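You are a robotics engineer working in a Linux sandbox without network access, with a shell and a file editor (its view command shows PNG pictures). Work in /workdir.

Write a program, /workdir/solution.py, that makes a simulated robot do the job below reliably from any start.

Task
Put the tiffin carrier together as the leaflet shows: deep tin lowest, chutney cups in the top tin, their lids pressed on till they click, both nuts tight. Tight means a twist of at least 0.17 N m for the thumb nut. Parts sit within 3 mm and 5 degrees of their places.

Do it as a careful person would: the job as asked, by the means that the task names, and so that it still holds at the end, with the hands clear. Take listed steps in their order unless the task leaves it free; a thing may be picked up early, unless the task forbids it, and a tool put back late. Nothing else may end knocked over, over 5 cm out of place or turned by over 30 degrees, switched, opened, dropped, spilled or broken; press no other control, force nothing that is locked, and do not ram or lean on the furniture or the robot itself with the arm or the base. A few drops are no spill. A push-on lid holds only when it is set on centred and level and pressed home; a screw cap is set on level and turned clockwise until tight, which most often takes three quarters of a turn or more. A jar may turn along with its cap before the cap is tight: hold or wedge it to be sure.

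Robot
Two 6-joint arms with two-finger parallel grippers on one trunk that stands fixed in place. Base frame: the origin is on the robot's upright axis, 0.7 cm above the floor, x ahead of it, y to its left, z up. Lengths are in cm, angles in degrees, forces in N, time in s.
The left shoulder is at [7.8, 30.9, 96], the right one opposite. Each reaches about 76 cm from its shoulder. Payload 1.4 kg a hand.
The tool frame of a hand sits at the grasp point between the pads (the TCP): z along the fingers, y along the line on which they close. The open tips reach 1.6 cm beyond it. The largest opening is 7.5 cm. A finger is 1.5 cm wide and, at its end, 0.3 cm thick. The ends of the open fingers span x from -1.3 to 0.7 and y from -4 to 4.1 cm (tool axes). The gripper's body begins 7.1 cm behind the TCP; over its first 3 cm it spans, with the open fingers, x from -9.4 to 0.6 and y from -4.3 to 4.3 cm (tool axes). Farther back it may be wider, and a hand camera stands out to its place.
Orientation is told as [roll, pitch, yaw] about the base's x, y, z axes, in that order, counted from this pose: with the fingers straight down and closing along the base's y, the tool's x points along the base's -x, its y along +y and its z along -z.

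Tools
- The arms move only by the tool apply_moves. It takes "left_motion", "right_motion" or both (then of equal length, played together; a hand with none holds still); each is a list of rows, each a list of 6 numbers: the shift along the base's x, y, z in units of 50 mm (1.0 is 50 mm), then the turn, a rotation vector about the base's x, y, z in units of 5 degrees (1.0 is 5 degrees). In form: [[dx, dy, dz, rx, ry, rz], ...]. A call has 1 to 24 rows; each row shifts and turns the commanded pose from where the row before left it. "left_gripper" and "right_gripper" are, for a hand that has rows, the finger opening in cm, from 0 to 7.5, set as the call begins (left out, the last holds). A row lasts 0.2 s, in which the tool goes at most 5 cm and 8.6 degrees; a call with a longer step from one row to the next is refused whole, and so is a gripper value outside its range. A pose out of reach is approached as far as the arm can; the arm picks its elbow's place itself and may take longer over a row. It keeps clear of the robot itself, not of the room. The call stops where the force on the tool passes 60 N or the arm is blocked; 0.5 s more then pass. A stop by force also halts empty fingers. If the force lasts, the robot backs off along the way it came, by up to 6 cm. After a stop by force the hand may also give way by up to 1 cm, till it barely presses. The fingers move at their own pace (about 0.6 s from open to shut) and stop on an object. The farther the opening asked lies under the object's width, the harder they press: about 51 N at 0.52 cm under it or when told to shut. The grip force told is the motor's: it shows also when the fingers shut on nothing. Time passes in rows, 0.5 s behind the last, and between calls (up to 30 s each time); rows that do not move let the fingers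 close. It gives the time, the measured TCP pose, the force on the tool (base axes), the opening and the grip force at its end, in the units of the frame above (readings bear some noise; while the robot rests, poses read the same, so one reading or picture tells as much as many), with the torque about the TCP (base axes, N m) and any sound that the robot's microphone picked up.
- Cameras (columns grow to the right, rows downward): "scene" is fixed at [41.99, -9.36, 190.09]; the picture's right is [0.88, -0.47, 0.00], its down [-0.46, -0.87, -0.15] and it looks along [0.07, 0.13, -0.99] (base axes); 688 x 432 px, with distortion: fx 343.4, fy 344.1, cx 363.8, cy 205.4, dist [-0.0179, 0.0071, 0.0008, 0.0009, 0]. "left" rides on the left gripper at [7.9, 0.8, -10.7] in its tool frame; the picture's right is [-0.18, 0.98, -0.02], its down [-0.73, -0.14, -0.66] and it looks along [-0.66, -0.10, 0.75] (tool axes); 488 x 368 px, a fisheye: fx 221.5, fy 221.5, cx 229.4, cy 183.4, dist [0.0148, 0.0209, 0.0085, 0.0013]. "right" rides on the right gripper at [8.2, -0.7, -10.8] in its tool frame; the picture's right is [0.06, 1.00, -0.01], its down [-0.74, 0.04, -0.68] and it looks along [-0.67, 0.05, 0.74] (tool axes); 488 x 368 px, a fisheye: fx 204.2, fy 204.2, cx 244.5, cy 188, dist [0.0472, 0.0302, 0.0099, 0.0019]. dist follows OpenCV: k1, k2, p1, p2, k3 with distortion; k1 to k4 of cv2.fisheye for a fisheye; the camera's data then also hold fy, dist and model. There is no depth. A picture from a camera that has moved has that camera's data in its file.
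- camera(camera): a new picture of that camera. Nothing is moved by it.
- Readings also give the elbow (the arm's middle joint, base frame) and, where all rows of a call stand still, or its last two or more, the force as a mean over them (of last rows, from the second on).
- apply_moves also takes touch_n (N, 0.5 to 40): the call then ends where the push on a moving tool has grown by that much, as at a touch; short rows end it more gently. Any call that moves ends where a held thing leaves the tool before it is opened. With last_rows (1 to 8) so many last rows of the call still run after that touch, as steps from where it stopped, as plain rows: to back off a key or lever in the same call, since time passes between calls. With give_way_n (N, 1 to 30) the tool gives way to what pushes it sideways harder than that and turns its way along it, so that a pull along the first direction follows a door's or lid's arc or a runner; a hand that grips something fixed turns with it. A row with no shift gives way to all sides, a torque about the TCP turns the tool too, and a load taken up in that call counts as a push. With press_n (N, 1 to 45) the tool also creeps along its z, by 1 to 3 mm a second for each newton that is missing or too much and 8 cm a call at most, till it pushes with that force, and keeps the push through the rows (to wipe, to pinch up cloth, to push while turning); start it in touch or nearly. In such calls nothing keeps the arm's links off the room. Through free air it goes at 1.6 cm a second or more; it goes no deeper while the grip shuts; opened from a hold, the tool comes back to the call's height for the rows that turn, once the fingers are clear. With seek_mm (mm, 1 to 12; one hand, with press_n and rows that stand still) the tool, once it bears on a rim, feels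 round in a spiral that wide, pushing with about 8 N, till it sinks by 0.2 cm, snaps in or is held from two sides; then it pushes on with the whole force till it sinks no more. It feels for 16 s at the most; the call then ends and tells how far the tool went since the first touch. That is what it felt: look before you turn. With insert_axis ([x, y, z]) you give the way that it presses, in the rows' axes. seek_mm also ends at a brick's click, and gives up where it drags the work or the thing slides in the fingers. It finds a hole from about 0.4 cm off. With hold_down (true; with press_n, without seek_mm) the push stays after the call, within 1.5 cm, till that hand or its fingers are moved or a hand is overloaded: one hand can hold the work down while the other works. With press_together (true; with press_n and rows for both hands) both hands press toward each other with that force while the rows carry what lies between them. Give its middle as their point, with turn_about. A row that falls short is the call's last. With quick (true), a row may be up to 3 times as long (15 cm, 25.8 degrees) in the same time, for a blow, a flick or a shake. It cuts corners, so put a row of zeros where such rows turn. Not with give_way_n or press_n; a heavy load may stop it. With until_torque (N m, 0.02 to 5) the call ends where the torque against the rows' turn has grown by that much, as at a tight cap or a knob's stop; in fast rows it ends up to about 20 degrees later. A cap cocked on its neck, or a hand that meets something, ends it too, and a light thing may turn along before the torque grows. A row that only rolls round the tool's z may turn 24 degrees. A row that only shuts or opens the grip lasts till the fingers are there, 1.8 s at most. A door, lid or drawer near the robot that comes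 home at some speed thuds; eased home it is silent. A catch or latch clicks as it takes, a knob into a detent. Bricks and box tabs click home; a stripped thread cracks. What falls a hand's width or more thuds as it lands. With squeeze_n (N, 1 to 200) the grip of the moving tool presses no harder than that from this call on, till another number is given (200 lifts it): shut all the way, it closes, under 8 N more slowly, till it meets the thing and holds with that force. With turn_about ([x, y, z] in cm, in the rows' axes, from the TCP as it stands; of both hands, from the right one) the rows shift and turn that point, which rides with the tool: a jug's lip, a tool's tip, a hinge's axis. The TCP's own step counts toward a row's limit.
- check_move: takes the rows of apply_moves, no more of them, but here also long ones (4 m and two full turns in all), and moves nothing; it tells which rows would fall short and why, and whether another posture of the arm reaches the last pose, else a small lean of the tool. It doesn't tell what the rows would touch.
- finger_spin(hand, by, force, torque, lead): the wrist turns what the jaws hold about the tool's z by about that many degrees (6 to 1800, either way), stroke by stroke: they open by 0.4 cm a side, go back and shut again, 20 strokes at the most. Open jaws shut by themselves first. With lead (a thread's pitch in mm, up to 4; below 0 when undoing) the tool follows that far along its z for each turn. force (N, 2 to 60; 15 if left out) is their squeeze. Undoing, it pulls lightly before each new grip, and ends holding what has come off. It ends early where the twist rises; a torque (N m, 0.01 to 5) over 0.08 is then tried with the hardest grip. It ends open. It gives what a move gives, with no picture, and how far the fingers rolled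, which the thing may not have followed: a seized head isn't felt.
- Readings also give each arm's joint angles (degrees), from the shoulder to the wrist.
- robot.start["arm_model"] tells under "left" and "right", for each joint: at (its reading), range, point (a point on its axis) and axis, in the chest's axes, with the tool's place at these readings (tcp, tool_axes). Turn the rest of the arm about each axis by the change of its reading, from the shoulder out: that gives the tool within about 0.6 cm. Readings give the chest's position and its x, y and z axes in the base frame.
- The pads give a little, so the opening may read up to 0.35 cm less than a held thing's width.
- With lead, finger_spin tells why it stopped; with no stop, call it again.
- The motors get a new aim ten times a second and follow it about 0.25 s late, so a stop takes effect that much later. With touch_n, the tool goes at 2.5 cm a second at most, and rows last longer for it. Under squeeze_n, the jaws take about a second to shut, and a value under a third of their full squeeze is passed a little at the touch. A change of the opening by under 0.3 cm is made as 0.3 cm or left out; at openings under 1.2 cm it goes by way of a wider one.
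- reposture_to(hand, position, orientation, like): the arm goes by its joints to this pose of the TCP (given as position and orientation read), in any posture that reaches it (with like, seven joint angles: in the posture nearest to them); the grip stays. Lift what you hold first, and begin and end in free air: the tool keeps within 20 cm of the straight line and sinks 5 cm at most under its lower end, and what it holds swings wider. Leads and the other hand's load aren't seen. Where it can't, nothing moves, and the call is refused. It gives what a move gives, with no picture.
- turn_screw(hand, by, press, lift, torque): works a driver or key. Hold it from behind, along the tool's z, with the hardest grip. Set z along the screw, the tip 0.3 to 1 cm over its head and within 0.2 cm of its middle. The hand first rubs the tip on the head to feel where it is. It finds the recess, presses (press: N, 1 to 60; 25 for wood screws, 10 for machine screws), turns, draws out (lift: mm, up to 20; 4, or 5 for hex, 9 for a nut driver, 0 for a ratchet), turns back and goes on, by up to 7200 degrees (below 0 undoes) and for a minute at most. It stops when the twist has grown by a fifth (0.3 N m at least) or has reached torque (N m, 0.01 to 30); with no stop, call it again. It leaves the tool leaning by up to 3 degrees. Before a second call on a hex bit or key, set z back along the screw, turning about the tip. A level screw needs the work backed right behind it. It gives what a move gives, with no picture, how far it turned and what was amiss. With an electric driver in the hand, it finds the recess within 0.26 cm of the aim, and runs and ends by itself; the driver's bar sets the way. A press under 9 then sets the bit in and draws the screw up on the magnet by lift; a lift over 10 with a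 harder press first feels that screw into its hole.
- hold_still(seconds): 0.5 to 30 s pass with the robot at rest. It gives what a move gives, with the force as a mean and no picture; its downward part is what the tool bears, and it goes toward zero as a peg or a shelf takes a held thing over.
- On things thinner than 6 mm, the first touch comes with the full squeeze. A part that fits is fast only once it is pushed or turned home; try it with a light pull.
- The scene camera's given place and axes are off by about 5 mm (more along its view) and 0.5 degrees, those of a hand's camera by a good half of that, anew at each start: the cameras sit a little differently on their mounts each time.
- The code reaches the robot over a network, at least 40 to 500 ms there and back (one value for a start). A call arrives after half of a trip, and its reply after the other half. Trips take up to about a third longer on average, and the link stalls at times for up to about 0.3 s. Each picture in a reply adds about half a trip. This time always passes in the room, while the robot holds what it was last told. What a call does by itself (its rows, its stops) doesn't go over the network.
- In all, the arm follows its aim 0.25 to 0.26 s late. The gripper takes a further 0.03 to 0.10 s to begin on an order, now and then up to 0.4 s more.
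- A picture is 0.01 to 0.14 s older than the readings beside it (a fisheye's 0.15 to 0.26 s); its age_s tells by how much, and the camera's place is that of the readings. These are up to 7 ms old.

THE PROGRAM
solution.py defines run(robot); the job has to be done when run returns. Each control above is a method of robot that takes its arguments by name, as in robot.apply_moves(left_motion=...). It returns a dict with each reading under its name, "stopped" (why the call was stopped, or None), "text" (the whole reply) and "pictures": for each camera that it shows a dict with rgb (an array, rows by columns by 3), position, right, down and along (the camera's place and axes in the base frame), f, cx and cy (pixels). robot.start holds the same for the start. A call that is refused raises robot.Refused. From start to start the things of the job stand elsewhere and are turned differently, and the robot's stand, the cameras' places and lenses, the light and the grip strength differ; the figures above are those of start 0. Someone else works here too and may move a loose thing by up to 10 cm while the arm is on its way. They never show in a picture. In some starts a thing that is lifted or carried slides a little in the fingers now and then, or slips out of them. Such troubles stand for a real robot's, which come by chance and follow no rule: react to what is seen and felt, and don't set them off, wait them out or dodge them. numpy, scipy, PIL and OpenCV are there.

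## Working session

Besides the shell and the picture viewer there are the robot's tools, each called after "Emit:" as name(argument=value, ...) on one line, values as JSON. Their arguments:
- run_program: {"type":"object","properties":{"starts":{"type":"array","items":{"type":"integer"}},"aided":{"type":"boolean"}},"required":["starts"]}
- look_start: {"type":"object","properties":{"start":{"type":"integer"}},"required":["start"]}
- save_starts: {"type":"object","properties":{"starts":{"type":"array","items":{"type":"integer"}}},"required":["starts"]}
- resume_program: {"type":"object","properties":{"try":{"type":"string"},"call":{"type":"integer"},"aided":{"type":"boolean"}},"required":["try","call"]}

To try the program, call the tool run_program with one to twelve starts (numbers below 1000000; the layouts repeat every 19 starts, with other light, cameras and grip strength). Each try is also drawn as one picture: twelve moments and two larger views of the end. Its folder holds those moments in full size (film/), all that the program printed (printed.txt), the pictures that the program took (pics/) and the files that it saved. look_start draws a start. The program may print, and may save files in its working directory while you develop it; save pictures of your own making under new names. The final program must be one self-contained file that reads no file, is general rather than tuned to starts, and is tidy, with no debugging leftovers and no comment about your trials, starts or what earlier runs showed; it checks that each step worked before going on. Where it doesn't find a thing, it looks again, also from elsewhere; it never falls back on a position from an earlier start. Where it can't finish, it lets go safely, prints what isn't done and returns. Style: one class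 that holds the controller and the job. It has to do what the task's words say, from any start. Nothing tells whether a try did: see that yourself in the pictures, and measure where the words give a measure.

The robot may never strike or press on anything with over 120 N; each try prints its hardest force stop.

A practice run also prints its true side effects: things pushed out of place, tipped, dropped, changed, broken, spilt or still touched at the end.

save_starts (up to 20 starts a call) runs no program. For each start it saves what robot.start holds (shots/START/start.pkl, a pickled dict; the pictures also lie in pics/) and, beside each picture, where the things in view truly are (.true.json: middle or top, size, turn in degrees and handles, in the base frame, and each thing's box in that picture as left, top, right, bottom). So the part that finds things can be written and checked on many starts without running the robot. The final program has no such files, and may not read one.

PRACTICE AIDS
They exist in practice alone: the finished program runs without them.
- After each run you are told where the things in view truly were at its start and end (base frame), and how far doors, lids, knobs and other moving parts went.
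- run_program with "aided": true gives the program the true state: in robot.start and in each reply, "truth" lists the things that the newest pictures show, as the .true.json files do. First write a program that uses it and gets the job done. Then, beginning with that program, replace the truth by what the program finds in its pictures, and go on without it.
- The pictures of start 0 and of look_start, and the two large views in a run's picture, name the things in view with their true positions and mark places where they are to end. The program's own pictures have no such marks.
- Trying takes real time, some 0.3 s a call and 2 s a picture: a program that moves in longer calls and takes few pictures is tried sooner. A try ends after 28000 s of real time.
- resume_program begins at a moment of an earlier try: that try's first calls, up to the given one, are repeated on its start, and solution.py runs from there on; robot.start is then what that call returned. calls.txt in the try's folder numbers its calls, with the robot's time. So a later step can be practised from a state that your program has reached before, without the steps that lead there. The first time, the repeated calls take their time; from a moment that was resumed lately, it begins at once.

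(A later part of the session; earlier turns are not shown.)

View /workdir/v/a.png

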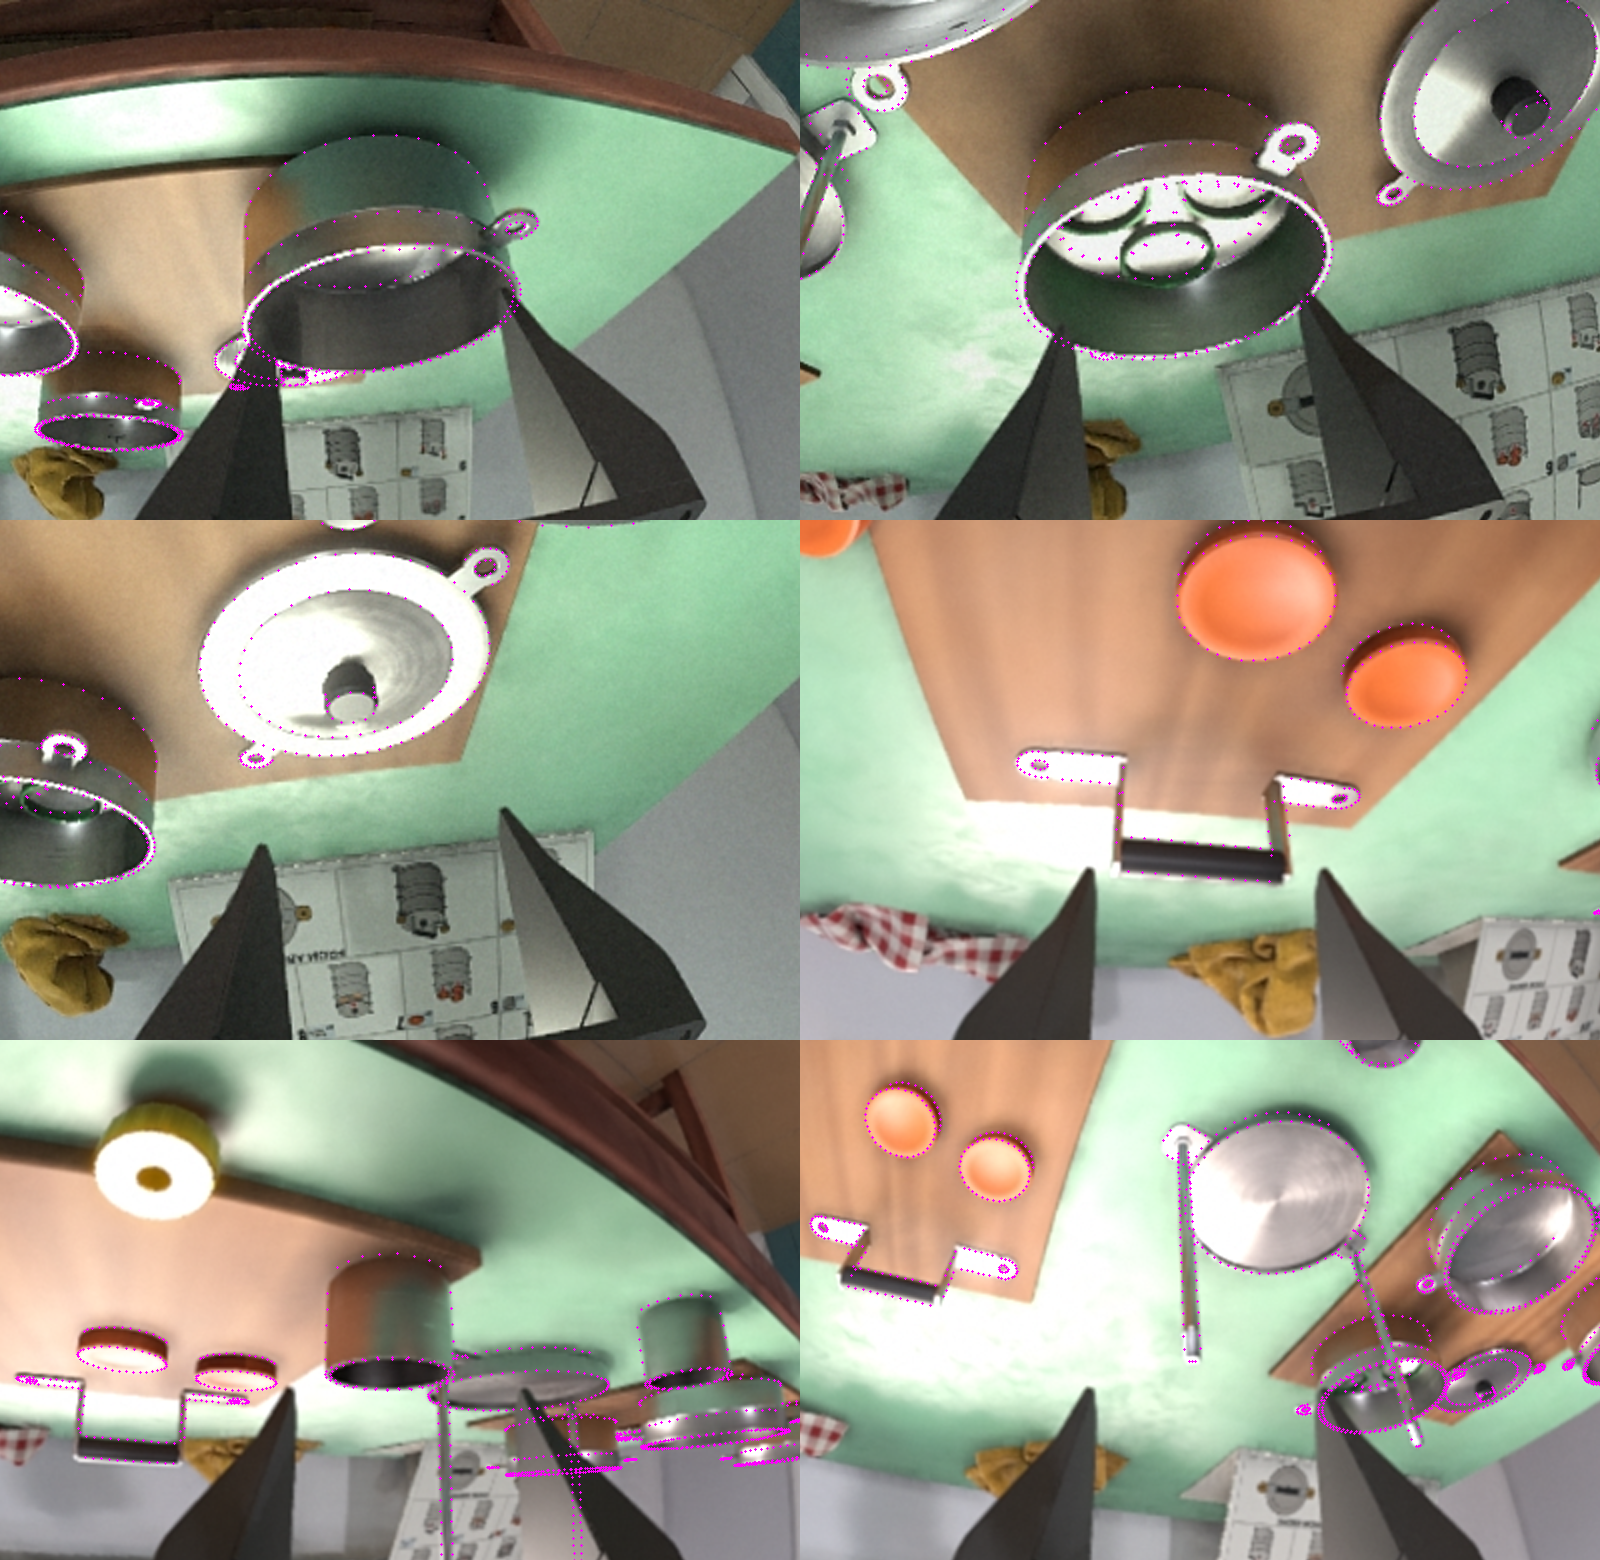

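```bash
cd /workdir; ls dev runs v | head -100; wc -l dev/*.py; cat dev/xbase.py dev/armpart.py dev/xbase2.py
```

```text
dev:
G.pkl
armpart.py
fit0.py
geo.py
kin.py
mont.py
mounts.pkl
q.pkl
t1.py
t2.py
t3.py
t4.py
t5.py
t6.py
t7.py
vis0.py
x1.py
x2.py
x3.py
xbase.py
xbase2.py

runs:
002_start2
003_start2
004_start2
005_start0
005_start10
005_start7

v:
a.png
b.png
m0.png
m1.png
m2.png
   25 dev/armpart.py
   58 dev/fit0.py
   74 dev/geo.py
   44 dev/kin.py
   15 dev/mont.py
   15 dev/t1.py
   45 dev/t2.py
    7 dev/t3.py
   12 dev/t4.py
   21 dev/t5.py
   43 dev/t6.py
   80 dev/t7.py
   50 dev/vis0.py
   34 dev/x1.py
   49 dev/x2.py
   22 dev/x3.py
   37 dev/xbase.py
   24 dev/xbase2.py
  655 total
import numpy as np, pickle, math, time
from scipy.spatial.transform import Rotation as Rot
VERB = False
R0 = np.diag([-1.0, 1.0, -1.0])
def rpy(o): return Rot.from_euler('xyz', o, degrees=True).as_matrix() @ R0
def to_rpy(R): return Rot.from_matrix(R @ R0).as_euler('xyz', degrees=True)
class X:
    def __init__(s, robot):
        s.r = robot; s.last = robot.start; s.log = [('start', {}, robot.start)]
        s.cmd = {h: s.pose(h) for h in ('left', 'right')}
    def pose(s, h): return np.array(s.last[h + '_position'], float), rpy(s.last[h + '_orientation'])
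    def call(s, name, **kw):
        t=time.time()
        rep = getattr(s.r, name)(**kw)
        s.log.append((name, kw, rep))
        if 'left_position' in rep or 'right_position' in rep:
            s.last = {**s.last, **rep}
        return rep
    def move(s, h, p, o, step=4.0, turn=7.0, grip=None, pad=0, **kw):
        p0, Ra = s.cmd[h]
        R = rpy(o) if np.ndim(o) == 1 else o
        d = np.array(p, float) - p0
        rv = np.degrees(Rot.from_matrix(R @ Ra.T).as_rotvec())
        n = max(1, math.ceil(np.linalg.norm(d) / step), math.ceil(np.linalg.norm(rv) / turn))
        rows = [list(np.r_[d / n / 5, rv / n / 5])] * n + [[0] * 6] * pad
        while rows:
            a = {h + '_motion': rows[:24], **kw}
            if grip is not None: a[h + '_gripper'] = grip
            rep = s.call('apply_moves', **a); rows = rows[24:]
            if rep['stopped']: print('stopped', rep['stopped']); break
        s.cmd[h] = (np.array(p, float), R)
        if VERB: print(h, 'cmd', np.round(p, 2), np.round(to_rpy(R), 1), 'got', rep[h + '_position'], rep[h + '_orientation'], 'F', rep[h + '_ft_force'], 'w', rep[h+'_width'], 't', rep['time_s'], list(rep['pictures']))
        return rep
    def cam(s, c): return s.call('camera', camera=c)
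    def save(s): pickle.dump(s.log, open('log.pkl', 'wb'))
    def truth(s, rep=None):
        return (rep or s.last)['truth']
def rod(a, ang):
    K=np.array([[0,-a[2],a[1]],[a[2],0,-a[0]],[-a[1],a[0],0]]); return np.eye(3)+np.sin(ang)*K+(1-np.cos(ang))*K@K
class Arm:
    def __init__(s, m, chest):
        idx=[0,1,3,4,5,6]
        s.at=np.array(m['at'])[idx]; s.rng=np.array(m['range'])[idx]
        s.pt=np.array(m['point'])[idx]+chest; s.ax=np.array(m['axis'])[idx]; s.ax/=np.linalg.norm(s.ax,axis=1)[:,None]
        s.tcp=np.array(m['tcp'])+chest; s.R=np.array(m['tool_axes']).T
        u,_,v=np.linalg.svd(s.R); s.R=u@v
    def fk(s,q):
        R=np.eye(3);t=np.zeros(3);P=[];A=[]
        for i in range(6):
            p=R@s.pt[i]+t; a=R@s.ax[i]; P.append(p);A.append(a)
            r=rod(a,np.radians(q[i]-s.at[i])); R=r@R; t=r@(t-p)+p
        return R@s.tcp+t,R@s.R,np.array(P),np.array(A)
    def ik(s,p,R,q=None):
        q=np.array(s.at if q is None else q,float)
        for _ in range(60):
            x,Rx,P,A=s.fk(q)
            e=np.r_[p-x,20*Rot.from_matrix(R@Rx.T).as_rotvec()]
            if np.linalg.norm(e)<1e-3: return q,True
            J=np.r_[np.cross(A,x-P).T,20*A.T]
            d=np.degrees(np.linalg.solve(J.T@J+1e-2*np.eye(6),J.T@e))
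            q=np.clip(q+d*min(1,20/np.abs(d).max()),s.rng[:,0],s.rng[:,1])
        return q,False
def ori(az, tilt): return Rot.from_euler('yz', [-tilt, az], degrees=True).as_matrix() @ R0
class Y(X):
    def __init__(s, robot):
        X.__init__(s, robot)
        st = robot.start
        s.arm = {h: Arm(st['arm_model'][h], np.array(st['chest position'])) for h in ('left', 'right')}
        s.T = {}
        for t in st.get('truth', []): s.T.setdefault(t['name'], []).append(t)
    def q(s, h): return np.array(s.last[h + '_joint angles'])[[0, 1, 3, 4, 5, 6]]
    def az(s, h, p): return math.degrees(math.atan2(p[1] - (30 if h == 'left' else -30), p[0] - 6))
    def go(s, h, p, R, grip=None, pad=0, quiet=False, **kw):
        p = np.array(p, float)
        p0, Ra = s.cmd[h]
        rv = Rot.from_matrix(R @ Ra.T).as_rotvec()
        n = max(1, math.ceil(np.linalg.norm(p - p0) / 4), math.ceil(np.degrees(np.linalg.norm(rv)) / 7))
        q = s.q(h)
        for k in range(1, n + 1):
            q, ok = s.arm[h].ik(p0 + (p - p0) * k / n, Rot.from_rotvec(rv * k / n).as_matrix() @ Ra, q)
            if not ok: print('UNREACHABLE', h, p, k, n, q.round()); return None
        rep = s.move(h, p, R, grip=grip, pad=pad, **kw)
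        s.log[-1][1]['cmd'] = (p, R); s.log[-1][1]['qcmd'] = q
        for l in rep['text'].split('\n'):
            if 'reach' in l or 'sound' in l or 'stop' in l: print('  !!', l)
        return rep
```

View /workdir/start0/pics/000_scene.png

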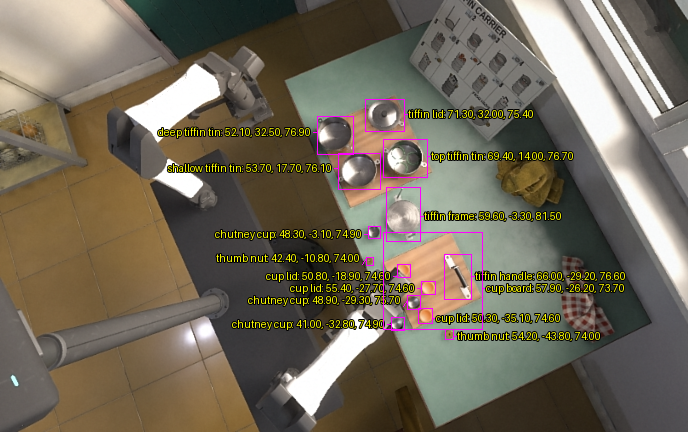

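```bash
cd /workdir/dev; cat vis0.py fit0.py geo.py
```

```text
import numpy as np, cv2, pickle, json
from scipy.spatial.transform import Rotation as Rot
from kin import *
class Cam:
    def __init__(s, p):
        s.rgb = p['rgb']; s.f = np.array([p['f'], p['fy']]); s.c = np.array([p['cx'], p['cy']]); s.k = np.array(p['dist'], float)
        s.fish = p['model'] == 'fisheye'
        R = np.array([p['right'], p['down'], p['along']], float).T
        u, _, v = np.linalg.svd(R); s.R = u @ v; s.t = np.array(p['position'], float)
    def pix(s, X):
        k = s.k
        if s.fish:
            r = np.hypot(X[..., 0], X[..., 1]) + 1e-9; th = np.arctan2(r, X[..., 2]); t2 = th * th
            d = th * (1 + t2 * (k[0] + t2 * (k[1] + t2 * (k[2] + t2 * k[3]))))
            return X[..., :2] * (d / r)[..., None] * s.f + s.c
        x = X[..., 0] / X[..., 2]; y = X[..., 1] / X[..., 2]; r2 = x * x + y * y
        g = 1 + r2 * (k[0] + r2 * (k[1] + r2 * k[4]))
        return np.stack([x * g + 2 * k[2] * x * y + k[3] * (r2 + 2 * x * x), y * g + k[2] * (r2 + 2 * y * y) + 2 * k[3] * x * y], -1) * s.f + s.c
    def proj(s, X): return s.pix((np.asarray(X, float) - s.t) @ s.R)
    def ray(s, uv):
        uv = np.asarray(uv, float); m = (uv - s.c) / s.f; k = s.k
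        if s.fish:
            d = np.linalg.norm(m, axis=-1) + 1e-9; th = d.copy()
            for _ in range(20):
                t2 = th * th; th = th - (th * (1 + t2 * (k[0] + t2 * (k[1] + t2 * (k[2] + t2 * k[3])))) - d) / (1 + t2 * (3 * k[0] + t2 * (5 * k[1] + t2 * (7 * k[2] + 9 * t2 * k[3]))))
            X = np.concatenate([m * (np.sin(th) / d)[..., None], np.cos(th)[..., None]], -1)
        else:
            X = np.concatenate([m, np.ones(m.shape[:-1] + (1,))], -1)
            for _ in range(10): X[..., :2] += (uv - s.pix(X)) / s.f
            X /= np.linalg.norm(X, axis=-1)[..., None]
        return X @ s.R.T
    def hit(s, uv, z):
        d = s.ray(uv); return s.t + d * ((z - s.t[2]) / d[..., 2])[..., None]
def circ(c, r, n=60):
    a = np.linspace(0, 2 * np.pi, n, endpoint=False); return np.array(c) + r * np.c_[np.cos(a), np.sin(a), 0 * a]
def draw(im, uv, sc, col=(255, 0, 255), r=1):
    for p in uv:
        if np.all(np.abs(p) < 3000): cv2.circle(im, tuple(np.round((p + .5) * sc - .5).astype(int)), r, col, -1)
def big(rgb, sc): return cv2.resize(rgb, None, fx=sc, fy=sc, interpolation=cv2.INTER_CUBIC)
def save(name, ims, cols=2):
    h = max(i.shape[0] for i in ims); w = max(i.shape[1] for i in ims); W = np.zeros((h * ((len(ims) + cols - 1) // cols), w * cols, 3), np.uint8)
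    for k, i in enumerate(ims): W[h * (k // cols):h * (k // cols) + i.shape[0], w * (k % cols):w * (k % cols) + i.shape[1]] = i
    cv2.imwrite(name, W[..., ::-1])
def pics(run):
    L = pickle.load(open(f'/workdir/runs/{run}/log.pkl', 'rb')); out = {}; last = None
    for i, (n, kw, r) in enumerate(L):
        if 'left_position' in r: last = r
        if n == 'camera':
            for c, p in r['pictures'].items(): out[i] = (c, p, last, r.get('truth'))
    return L, out
from vis0 import *
from scipy.optimize import least_squares
def prep(cam):
    g = cam.rgb.astype(np.float32)
    cam.im = cv2.GaussianBlur(g, (0, 0), 0.7)
    cam.ok = np.ones(g.shape[:2], np.uint8)
    if cam.fish:
        yy, xx = np.mgrid[:g.shape[0], :g.shape[1]]
        cam.ok[cv2.dilate((g.max(2) < 6).astype(np.uint8), np.ones((7, 7))) > 0] = 0
def samp(im, uv):
    sh = uv.shape[:-1]; m = uv.reshape(-1, uv.shape[-2], 2).astype(np.float32)
    return cv2.remap(im, m[..., 0], m[..., 1], cv2.INTER_LINEAR, borderMode=cv2.BORDER_REPLICATE).reshape(*sh, -1)
def response(cam, uv, nrm, w, kind):
    d = np.arange(-w - 2, w + 2.01, .5); tan = nrm[:, ::-1] * [1, -1]
    pr = sum(samp(cam.im, uv[:, None] + d[None, :, None] * nrm[:, None] + o * tan[:, None]) for o in (-1, 0, 1)) / 3
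    step = np.linalg.norm(pr[:, 5:-3] - pr[:, 3:-5], axis=-1) / 1.7
    l = pr.mean(-1); ridge = np.minimum(l[:, 4:-4] - l[:, :-8], l[:, 4:-4] - l[:, 8:]).clip(0) * .5 + .5 * (l[:, 4:-4] - .5 * (l[:, :-8] + l[:, 8:])).clip(0)
    return d[4:-4], np.where(kind[:, None] == 1, ridge, step)
def inside(cam, uv):
    h, w = cam.ok.shape; i = np.round(uv).astype(int)
    m = (i[:, 0] > 2) & (i[:, 0] < w - 3) & (i[:, 1] > 2) & (i[:, 1] < h - 3)
    return m & (cam.ok[i[:, 1].clip(0, h - 1), i[:, 0].clip(0, w - 1)] > 0)
def match(cam, X, Xt, kind, w):
    uv = cam.pix(X); t = cam.pix(Xt) - uv; t /= np.linalg.norm(t, axis=1)[:, None] + 1e-9; n = t[:, ::-1] * [1, -1]
    d, r = response(cam, uv, n, w, kind)
    pk = np.zeros_like(r); pk[:, 1:-1] = np.where((r[:, 1:-1] >= r[:, :-2]) & (r[:, 1:-1] > r[:, 2:]), r[:, 1:-1], 0)
    j = (np.sqrt(pk) * np.exp(-.5 * (d / (.7 * w)) ** 2)).argmax(1).clip(1, len(d) - 2); i = np.arange(len(j))
    a, b, c = r[i, j - 1], r[i, j], r[i, j + 1]
    off = d[j] + .5 * (.5 * (a - c) / np.minimum(a - 2 * b + c, -1e-6)).clip(-1, 1)
    wt = (pk[i, j] / 15).clip(0, 1) * (pk[i, j] > 4) * inside(cam, uv)
    return uv + n * off[:, None], n, wt
def solve(views, model, p, sig, widths=(8, 5, 3, 2, 2), p0=None):
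    """model(p) -> per view (X, Xt, kind, vis) in camera axes"""
    p = np.array(p, float); p0 = p.copy() if p0 is None else p0; sig = np.array(sig, float); free = np.flatnonzero(sig > 0)
    for w in widths:
        M = []
        for cam, (X, Xt, kind, vis) in zip(views, model(p)):
            q, n, wt = match(cam, X, Xt, kind, w); M.append((q, n, wt * vis))
        W = np.concatenate([m[2] for m in M])
        def res(p): return np.concatenate([((cam.pix(m[0]) - q) * n).sum(1) for cam, m, (q, n, wt) in zip(views, model(p), M)])
        r = res(p); J = np.stack([(res(p + 1e-3 * np.eye(len(p))[k]) - r) / 1e-3 for k in free], 1); dp = np.zeros(len(free))
        for it in range(10):
            e = r + J @ dp; ww = W / (1 + (e / max(.4, w * .5 ** (1 + it / 3))) ** 2) ** 2 if it else W / (1 + (e / w) ** 2)
            H = (J * ww[:, None]).T @ J + np.diag(1 / sig[free] ** 2)
            dp = -np.linalg.solve(H, J.T @ (ww * r) + (p - p0)[free] / sig[free] ** 2)
        p[free] += dp
    return p, r + J @ dp, W, np.linalg.inv(H)
def ring(c, r, n, kind=0, R=np.eye(3)):
    a = np.linspace(0, 2 * np.pi, n, endpoint=False)
    f = lambda a: np.array(c) + r * np.c_[np.cos(a), np.sin(a), 0 * a] @ R.T
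    return f(a), f(a + .01), np.full(n, kind)
def cat(parts): return [np.concatenate(x) for x in zip(*parts)]
def corrected(cam, p):
    return cam.R @ Rot.from_rotvec(np.radians(p[:3])).as_matrix(), cam.t + cam.R @ p[3:6]
def fingermask(cam):
    g = cv2.GaussianBlur(cam.rgb, (0, 0), 1).astype(int); cam.ok[255:] = 0
    for sg in (-1, 1):
        pass
from fit0 import *
G0=dict(Ro=5.825,Ri=5.68,band=1.0,Rb=5.62,Rf=5.5,zf=.15,L=6.87,ro=.9,rh=.43,lugz=.85,
 Hd=5.6,Hs=3.85,Ht=5.0,
 Fr=5.8,Fz=1.2,rod=.28,tab=1.2,tabz=.25,tabx=8.0,FH=16.0,
 Lr=5.79,Lz=.8,Li=4.3,Liz=.8,Llz=.7,Lk=.8,LH=2.48,
 hz=.2,hr=1.0,hh=.43,hw=.9,hu=3.5,bar=.7,barz=4.23,
 cR=1.925,cI=1.82,cH=3.1,lR=2.17,lH=.87,nR=1.25,nH=1.35,nZ=.55,nh=.32,
 seat=2.85,seatr=2.05,seatR=2.25,seatz=.55,seata=90.)
def arc(c,r,n,pol=0,a0=0,a1=360):
    a=np.radians(a0+(a1-a0)*(np.arange(n)+.5)/n); u=np.c_[np.cos(a),np.sin(a),0*a]
    return np.array(c,float)+r*u,np.c_[-u[:,1],u[:,0],0*a],np.full(n,pol)
def line(a,b,n,pol=0):
    a=np.array(a,float);b=np.array(b,float)
    return a+((np.arange(n)+.5)/n)[:,None]*(b-a),np.tile((b-a)/np.linalg.norm(b-a),(n,1)),np.full(n,pol)
def sides(a,b,r,n,eye):
    a=np.array(a,float);b=np.array(b,float);u=(b-a)/np.linalg.norm(b-a); v=eye-a; v=v-u*(v@u); d=np.linalg.norm(v); v/=d; w=np.cross(u,v); c=min(r/d,.9)
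    return [line(a+r*(c*v+k*np.sqrt(1-c*c)*w),b+r*(c*v+k*np.sqrt(1-c*c)*w),n) for k in (1,-1)]
def eyes(g,z,ro,rh):
    return [x for k in (0,1) for x in (arc([g['L']*(1-2*k),0,z],ro,14,0,180*k-115,180*k+115),arc([g['L']*(1-2*k),0,z],rh,10))]
def shape(name,g,eye):
    az=np.degrees(np.arctan2(eye[1],eye[0]))
    if name.endswith('tin'):
        H=g['H'+name[0]]
        E=[arc([0,0,H],g['Ro'],70,1),arc([0,0,H],g['Ri'],70,-1),arc([0,0,H-g['band']],g['Ro'],16,0,az-55,az+55),arc([0,0,0],g['Rb'],14,0,az-55,az+55),arc([0,0,g['zf']],g['Rf'],40)]+eyes(g,H-g['lugz'],g['ro'],g['rh'])
        if name[0]=='t':
            for k in range(3):
                a=np.radians(g['seata']+120*k)
                E+=[arc([g['seat']*np.cos(a),g['seat']*np.sin(a),g['seatz']],r,16,pol) for r,pol in ((g['seatr'],1),(g['seatR'],-1))]
        return E,[(0,0,5.62,0,H-.03,.1),(0,0,5.75,H-1,H-.03,.1)]
    if name=='tiffin frame':
        E=[arc([0,0,g['Fz']],g['Fr'],60),arc([0,0,0],g['Fr'],16,0,az-50,az+50)]
        for k in (1,-1):
            E+=sides([k*g['L'],0,1.2],[k*g['L'],0,g['FH']-.1],g['rod'],26,eye)+[line([k*g['tabx'],-.6,g['tabz']],[k*g['tabx'],.6,g['tabz']],3)]
            E+=[line([k*6,j*g['tab'],g['tabz']],[k*7.5,j*g['tab'],g['tabz']],4) for j in (1,-1)]
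            b=np.degrees(np.arctan2(eye[1],eye[0]-k*g['L']))+180
            E+=[arc([k*g['L'],0,g['FH']],g['rod']*.8,3,0,b-40,b+40)]
        return E,[(0,0,5.7,0,1.0,1.0)]
    if name=='tiffin lid':
        return [arc([0,0,g['Lz']],g['Lr'],60),arc([0,0,g['Liz']],g['Li'],40),arc([0,0,g['LH']],g['Lk'],12)]+sides([0,0,1.5],[0,0,2.3],g['Lk'],3,eye)+eyes(g,g['Llz'],g['ro'],g['rh']),[(0,0,5.6,0,.5,.5),(0,0,.75,1,2.4,2.4)]
    if name=='tiffin handle':
        E=eyes(g,g['hz'],g['hr'],g['hh'])+sides([-3.2,0,g['barz']],[3.2,0,g['barz']],g['bar'],12,eye)
        for k in (1,-1):
            for j in (1,-1): E+=[line([k*3.7,j*g['hw'],g['hz']],[k*6.2,j*g['hw'],g['hz']],6),line([k*g['hu'],j*g['hw'],.5],[k*g['hu'],j*g['hw'],3.5],5)]
        return E,[]
    if name=='chutney cup':
        return [arc([0,0,g['cH']],g['cR'],30,1),arc([0,0,g['cH']],g['cI'],30,-1),arc([0,0,0],g['cR'],8,0,az-60,az+60)]+sides([0,0,.2],[0,0,2.9],g['cR'],5,eye),[(0,0,1.85,0,3.05,.1)]
    if name=='cup lid':
        return [arc([0,0,g['lH']],g['lR'],36),arc([0,0,0],g['lR'],14,0,az-70,az+70)],[(0,0,2.1,0,.8,.8)]
    if name=='thumb nut':
        return [arc([0,0,g['nH']],g['nR'],24),arc([0,0,g['nZ']],g['nR'],10,0,az-70,az+70),arc([0,0,g['nH']],g['nh'],8)],[(0,0,1.2,.6,1.3,1.3)]
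def hidden(X,eye,solids):
    out=np.zeros(len(X),bool); D=eye-X; eps=.2/np.linalg.norm(D,axis=1)
    for cx,cy,r,z0,z1,zc in solids:
        P=X[:,:2]-[cx,cy]; d=D[:,:2]; a=(d*d).sum(1)+1e-9; b=(P*d).sum(1); q=b*b-a*((P*P).sum(1)-r*r); sq=np.sqrt(q.clip(0))
        for t in ((-b-sq)/a,(-b+sq)/a):
            z=X[:,2]+t*D[:,2]; out|=(q>0)&(t>eps)&(t<1)&(z>z0)&(z<z1)
        t=(zc-X[:,2])/(D[:,2]+1e-9); out|=(t>eps)&(t<1)&(((P+t[:,None]*d)**2).sum(1)<r*r)
    return out
def handmask(cam,Rt,pt,w):
    m=np.zeros(cam.ok.shape,np.uint8)
    def hull(V):
        V=np.array(V,float); V=(V[:,None,None]+(V[None,:,None]-V[:,None,None])*np.linspace(0,1,5)[:,None]).reshape(-1,3)
        cv2.fillConvexPoly(m,cv2.convexHull(cam.proj(V@Rt.T+pt).round().astype(np.int32)),1)
    lev=[(1.3,.2,-.7),(-1.4,.66,-2.9),(-5.1,2.25,-5.9),(-6.6,2.4,-7)]
    for sg in (1,-1):
        for A,B in zip(lev,lev[1:]): hull([[x,sg*(w/2+y),z] for z,t,xf in (A,B) for x in (.7,xf) for y in (0,t)])
    hull([[.7,y,z] for y in (-4.3,max(4.3,w/2+2.4)) for z in (-6.3,-12)])
    return cv2.dilate(m,np.ones((7,7)))
def response(cam, uv, nrm, w, pol):
    d = np.arange(-w - 1, w + 1.01, .5); tan = nrm[:, ::-1] * [1, -1]
    pr = sum(samp(cam.im, uv[:, None] + d[None, :, None] * nrm[:, None] + o * tan[:, None]) for o in (-1, 0, 1)) / 3
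    g=pr[:,3:-1]-pr[:,1:-3]; step=np.linalg.norm(g,axis=-1)/1.7
    return d[2:-2], step*(g.sum(-1)*pol[:,None]>=0)
import fit0; fit0.response=response
```

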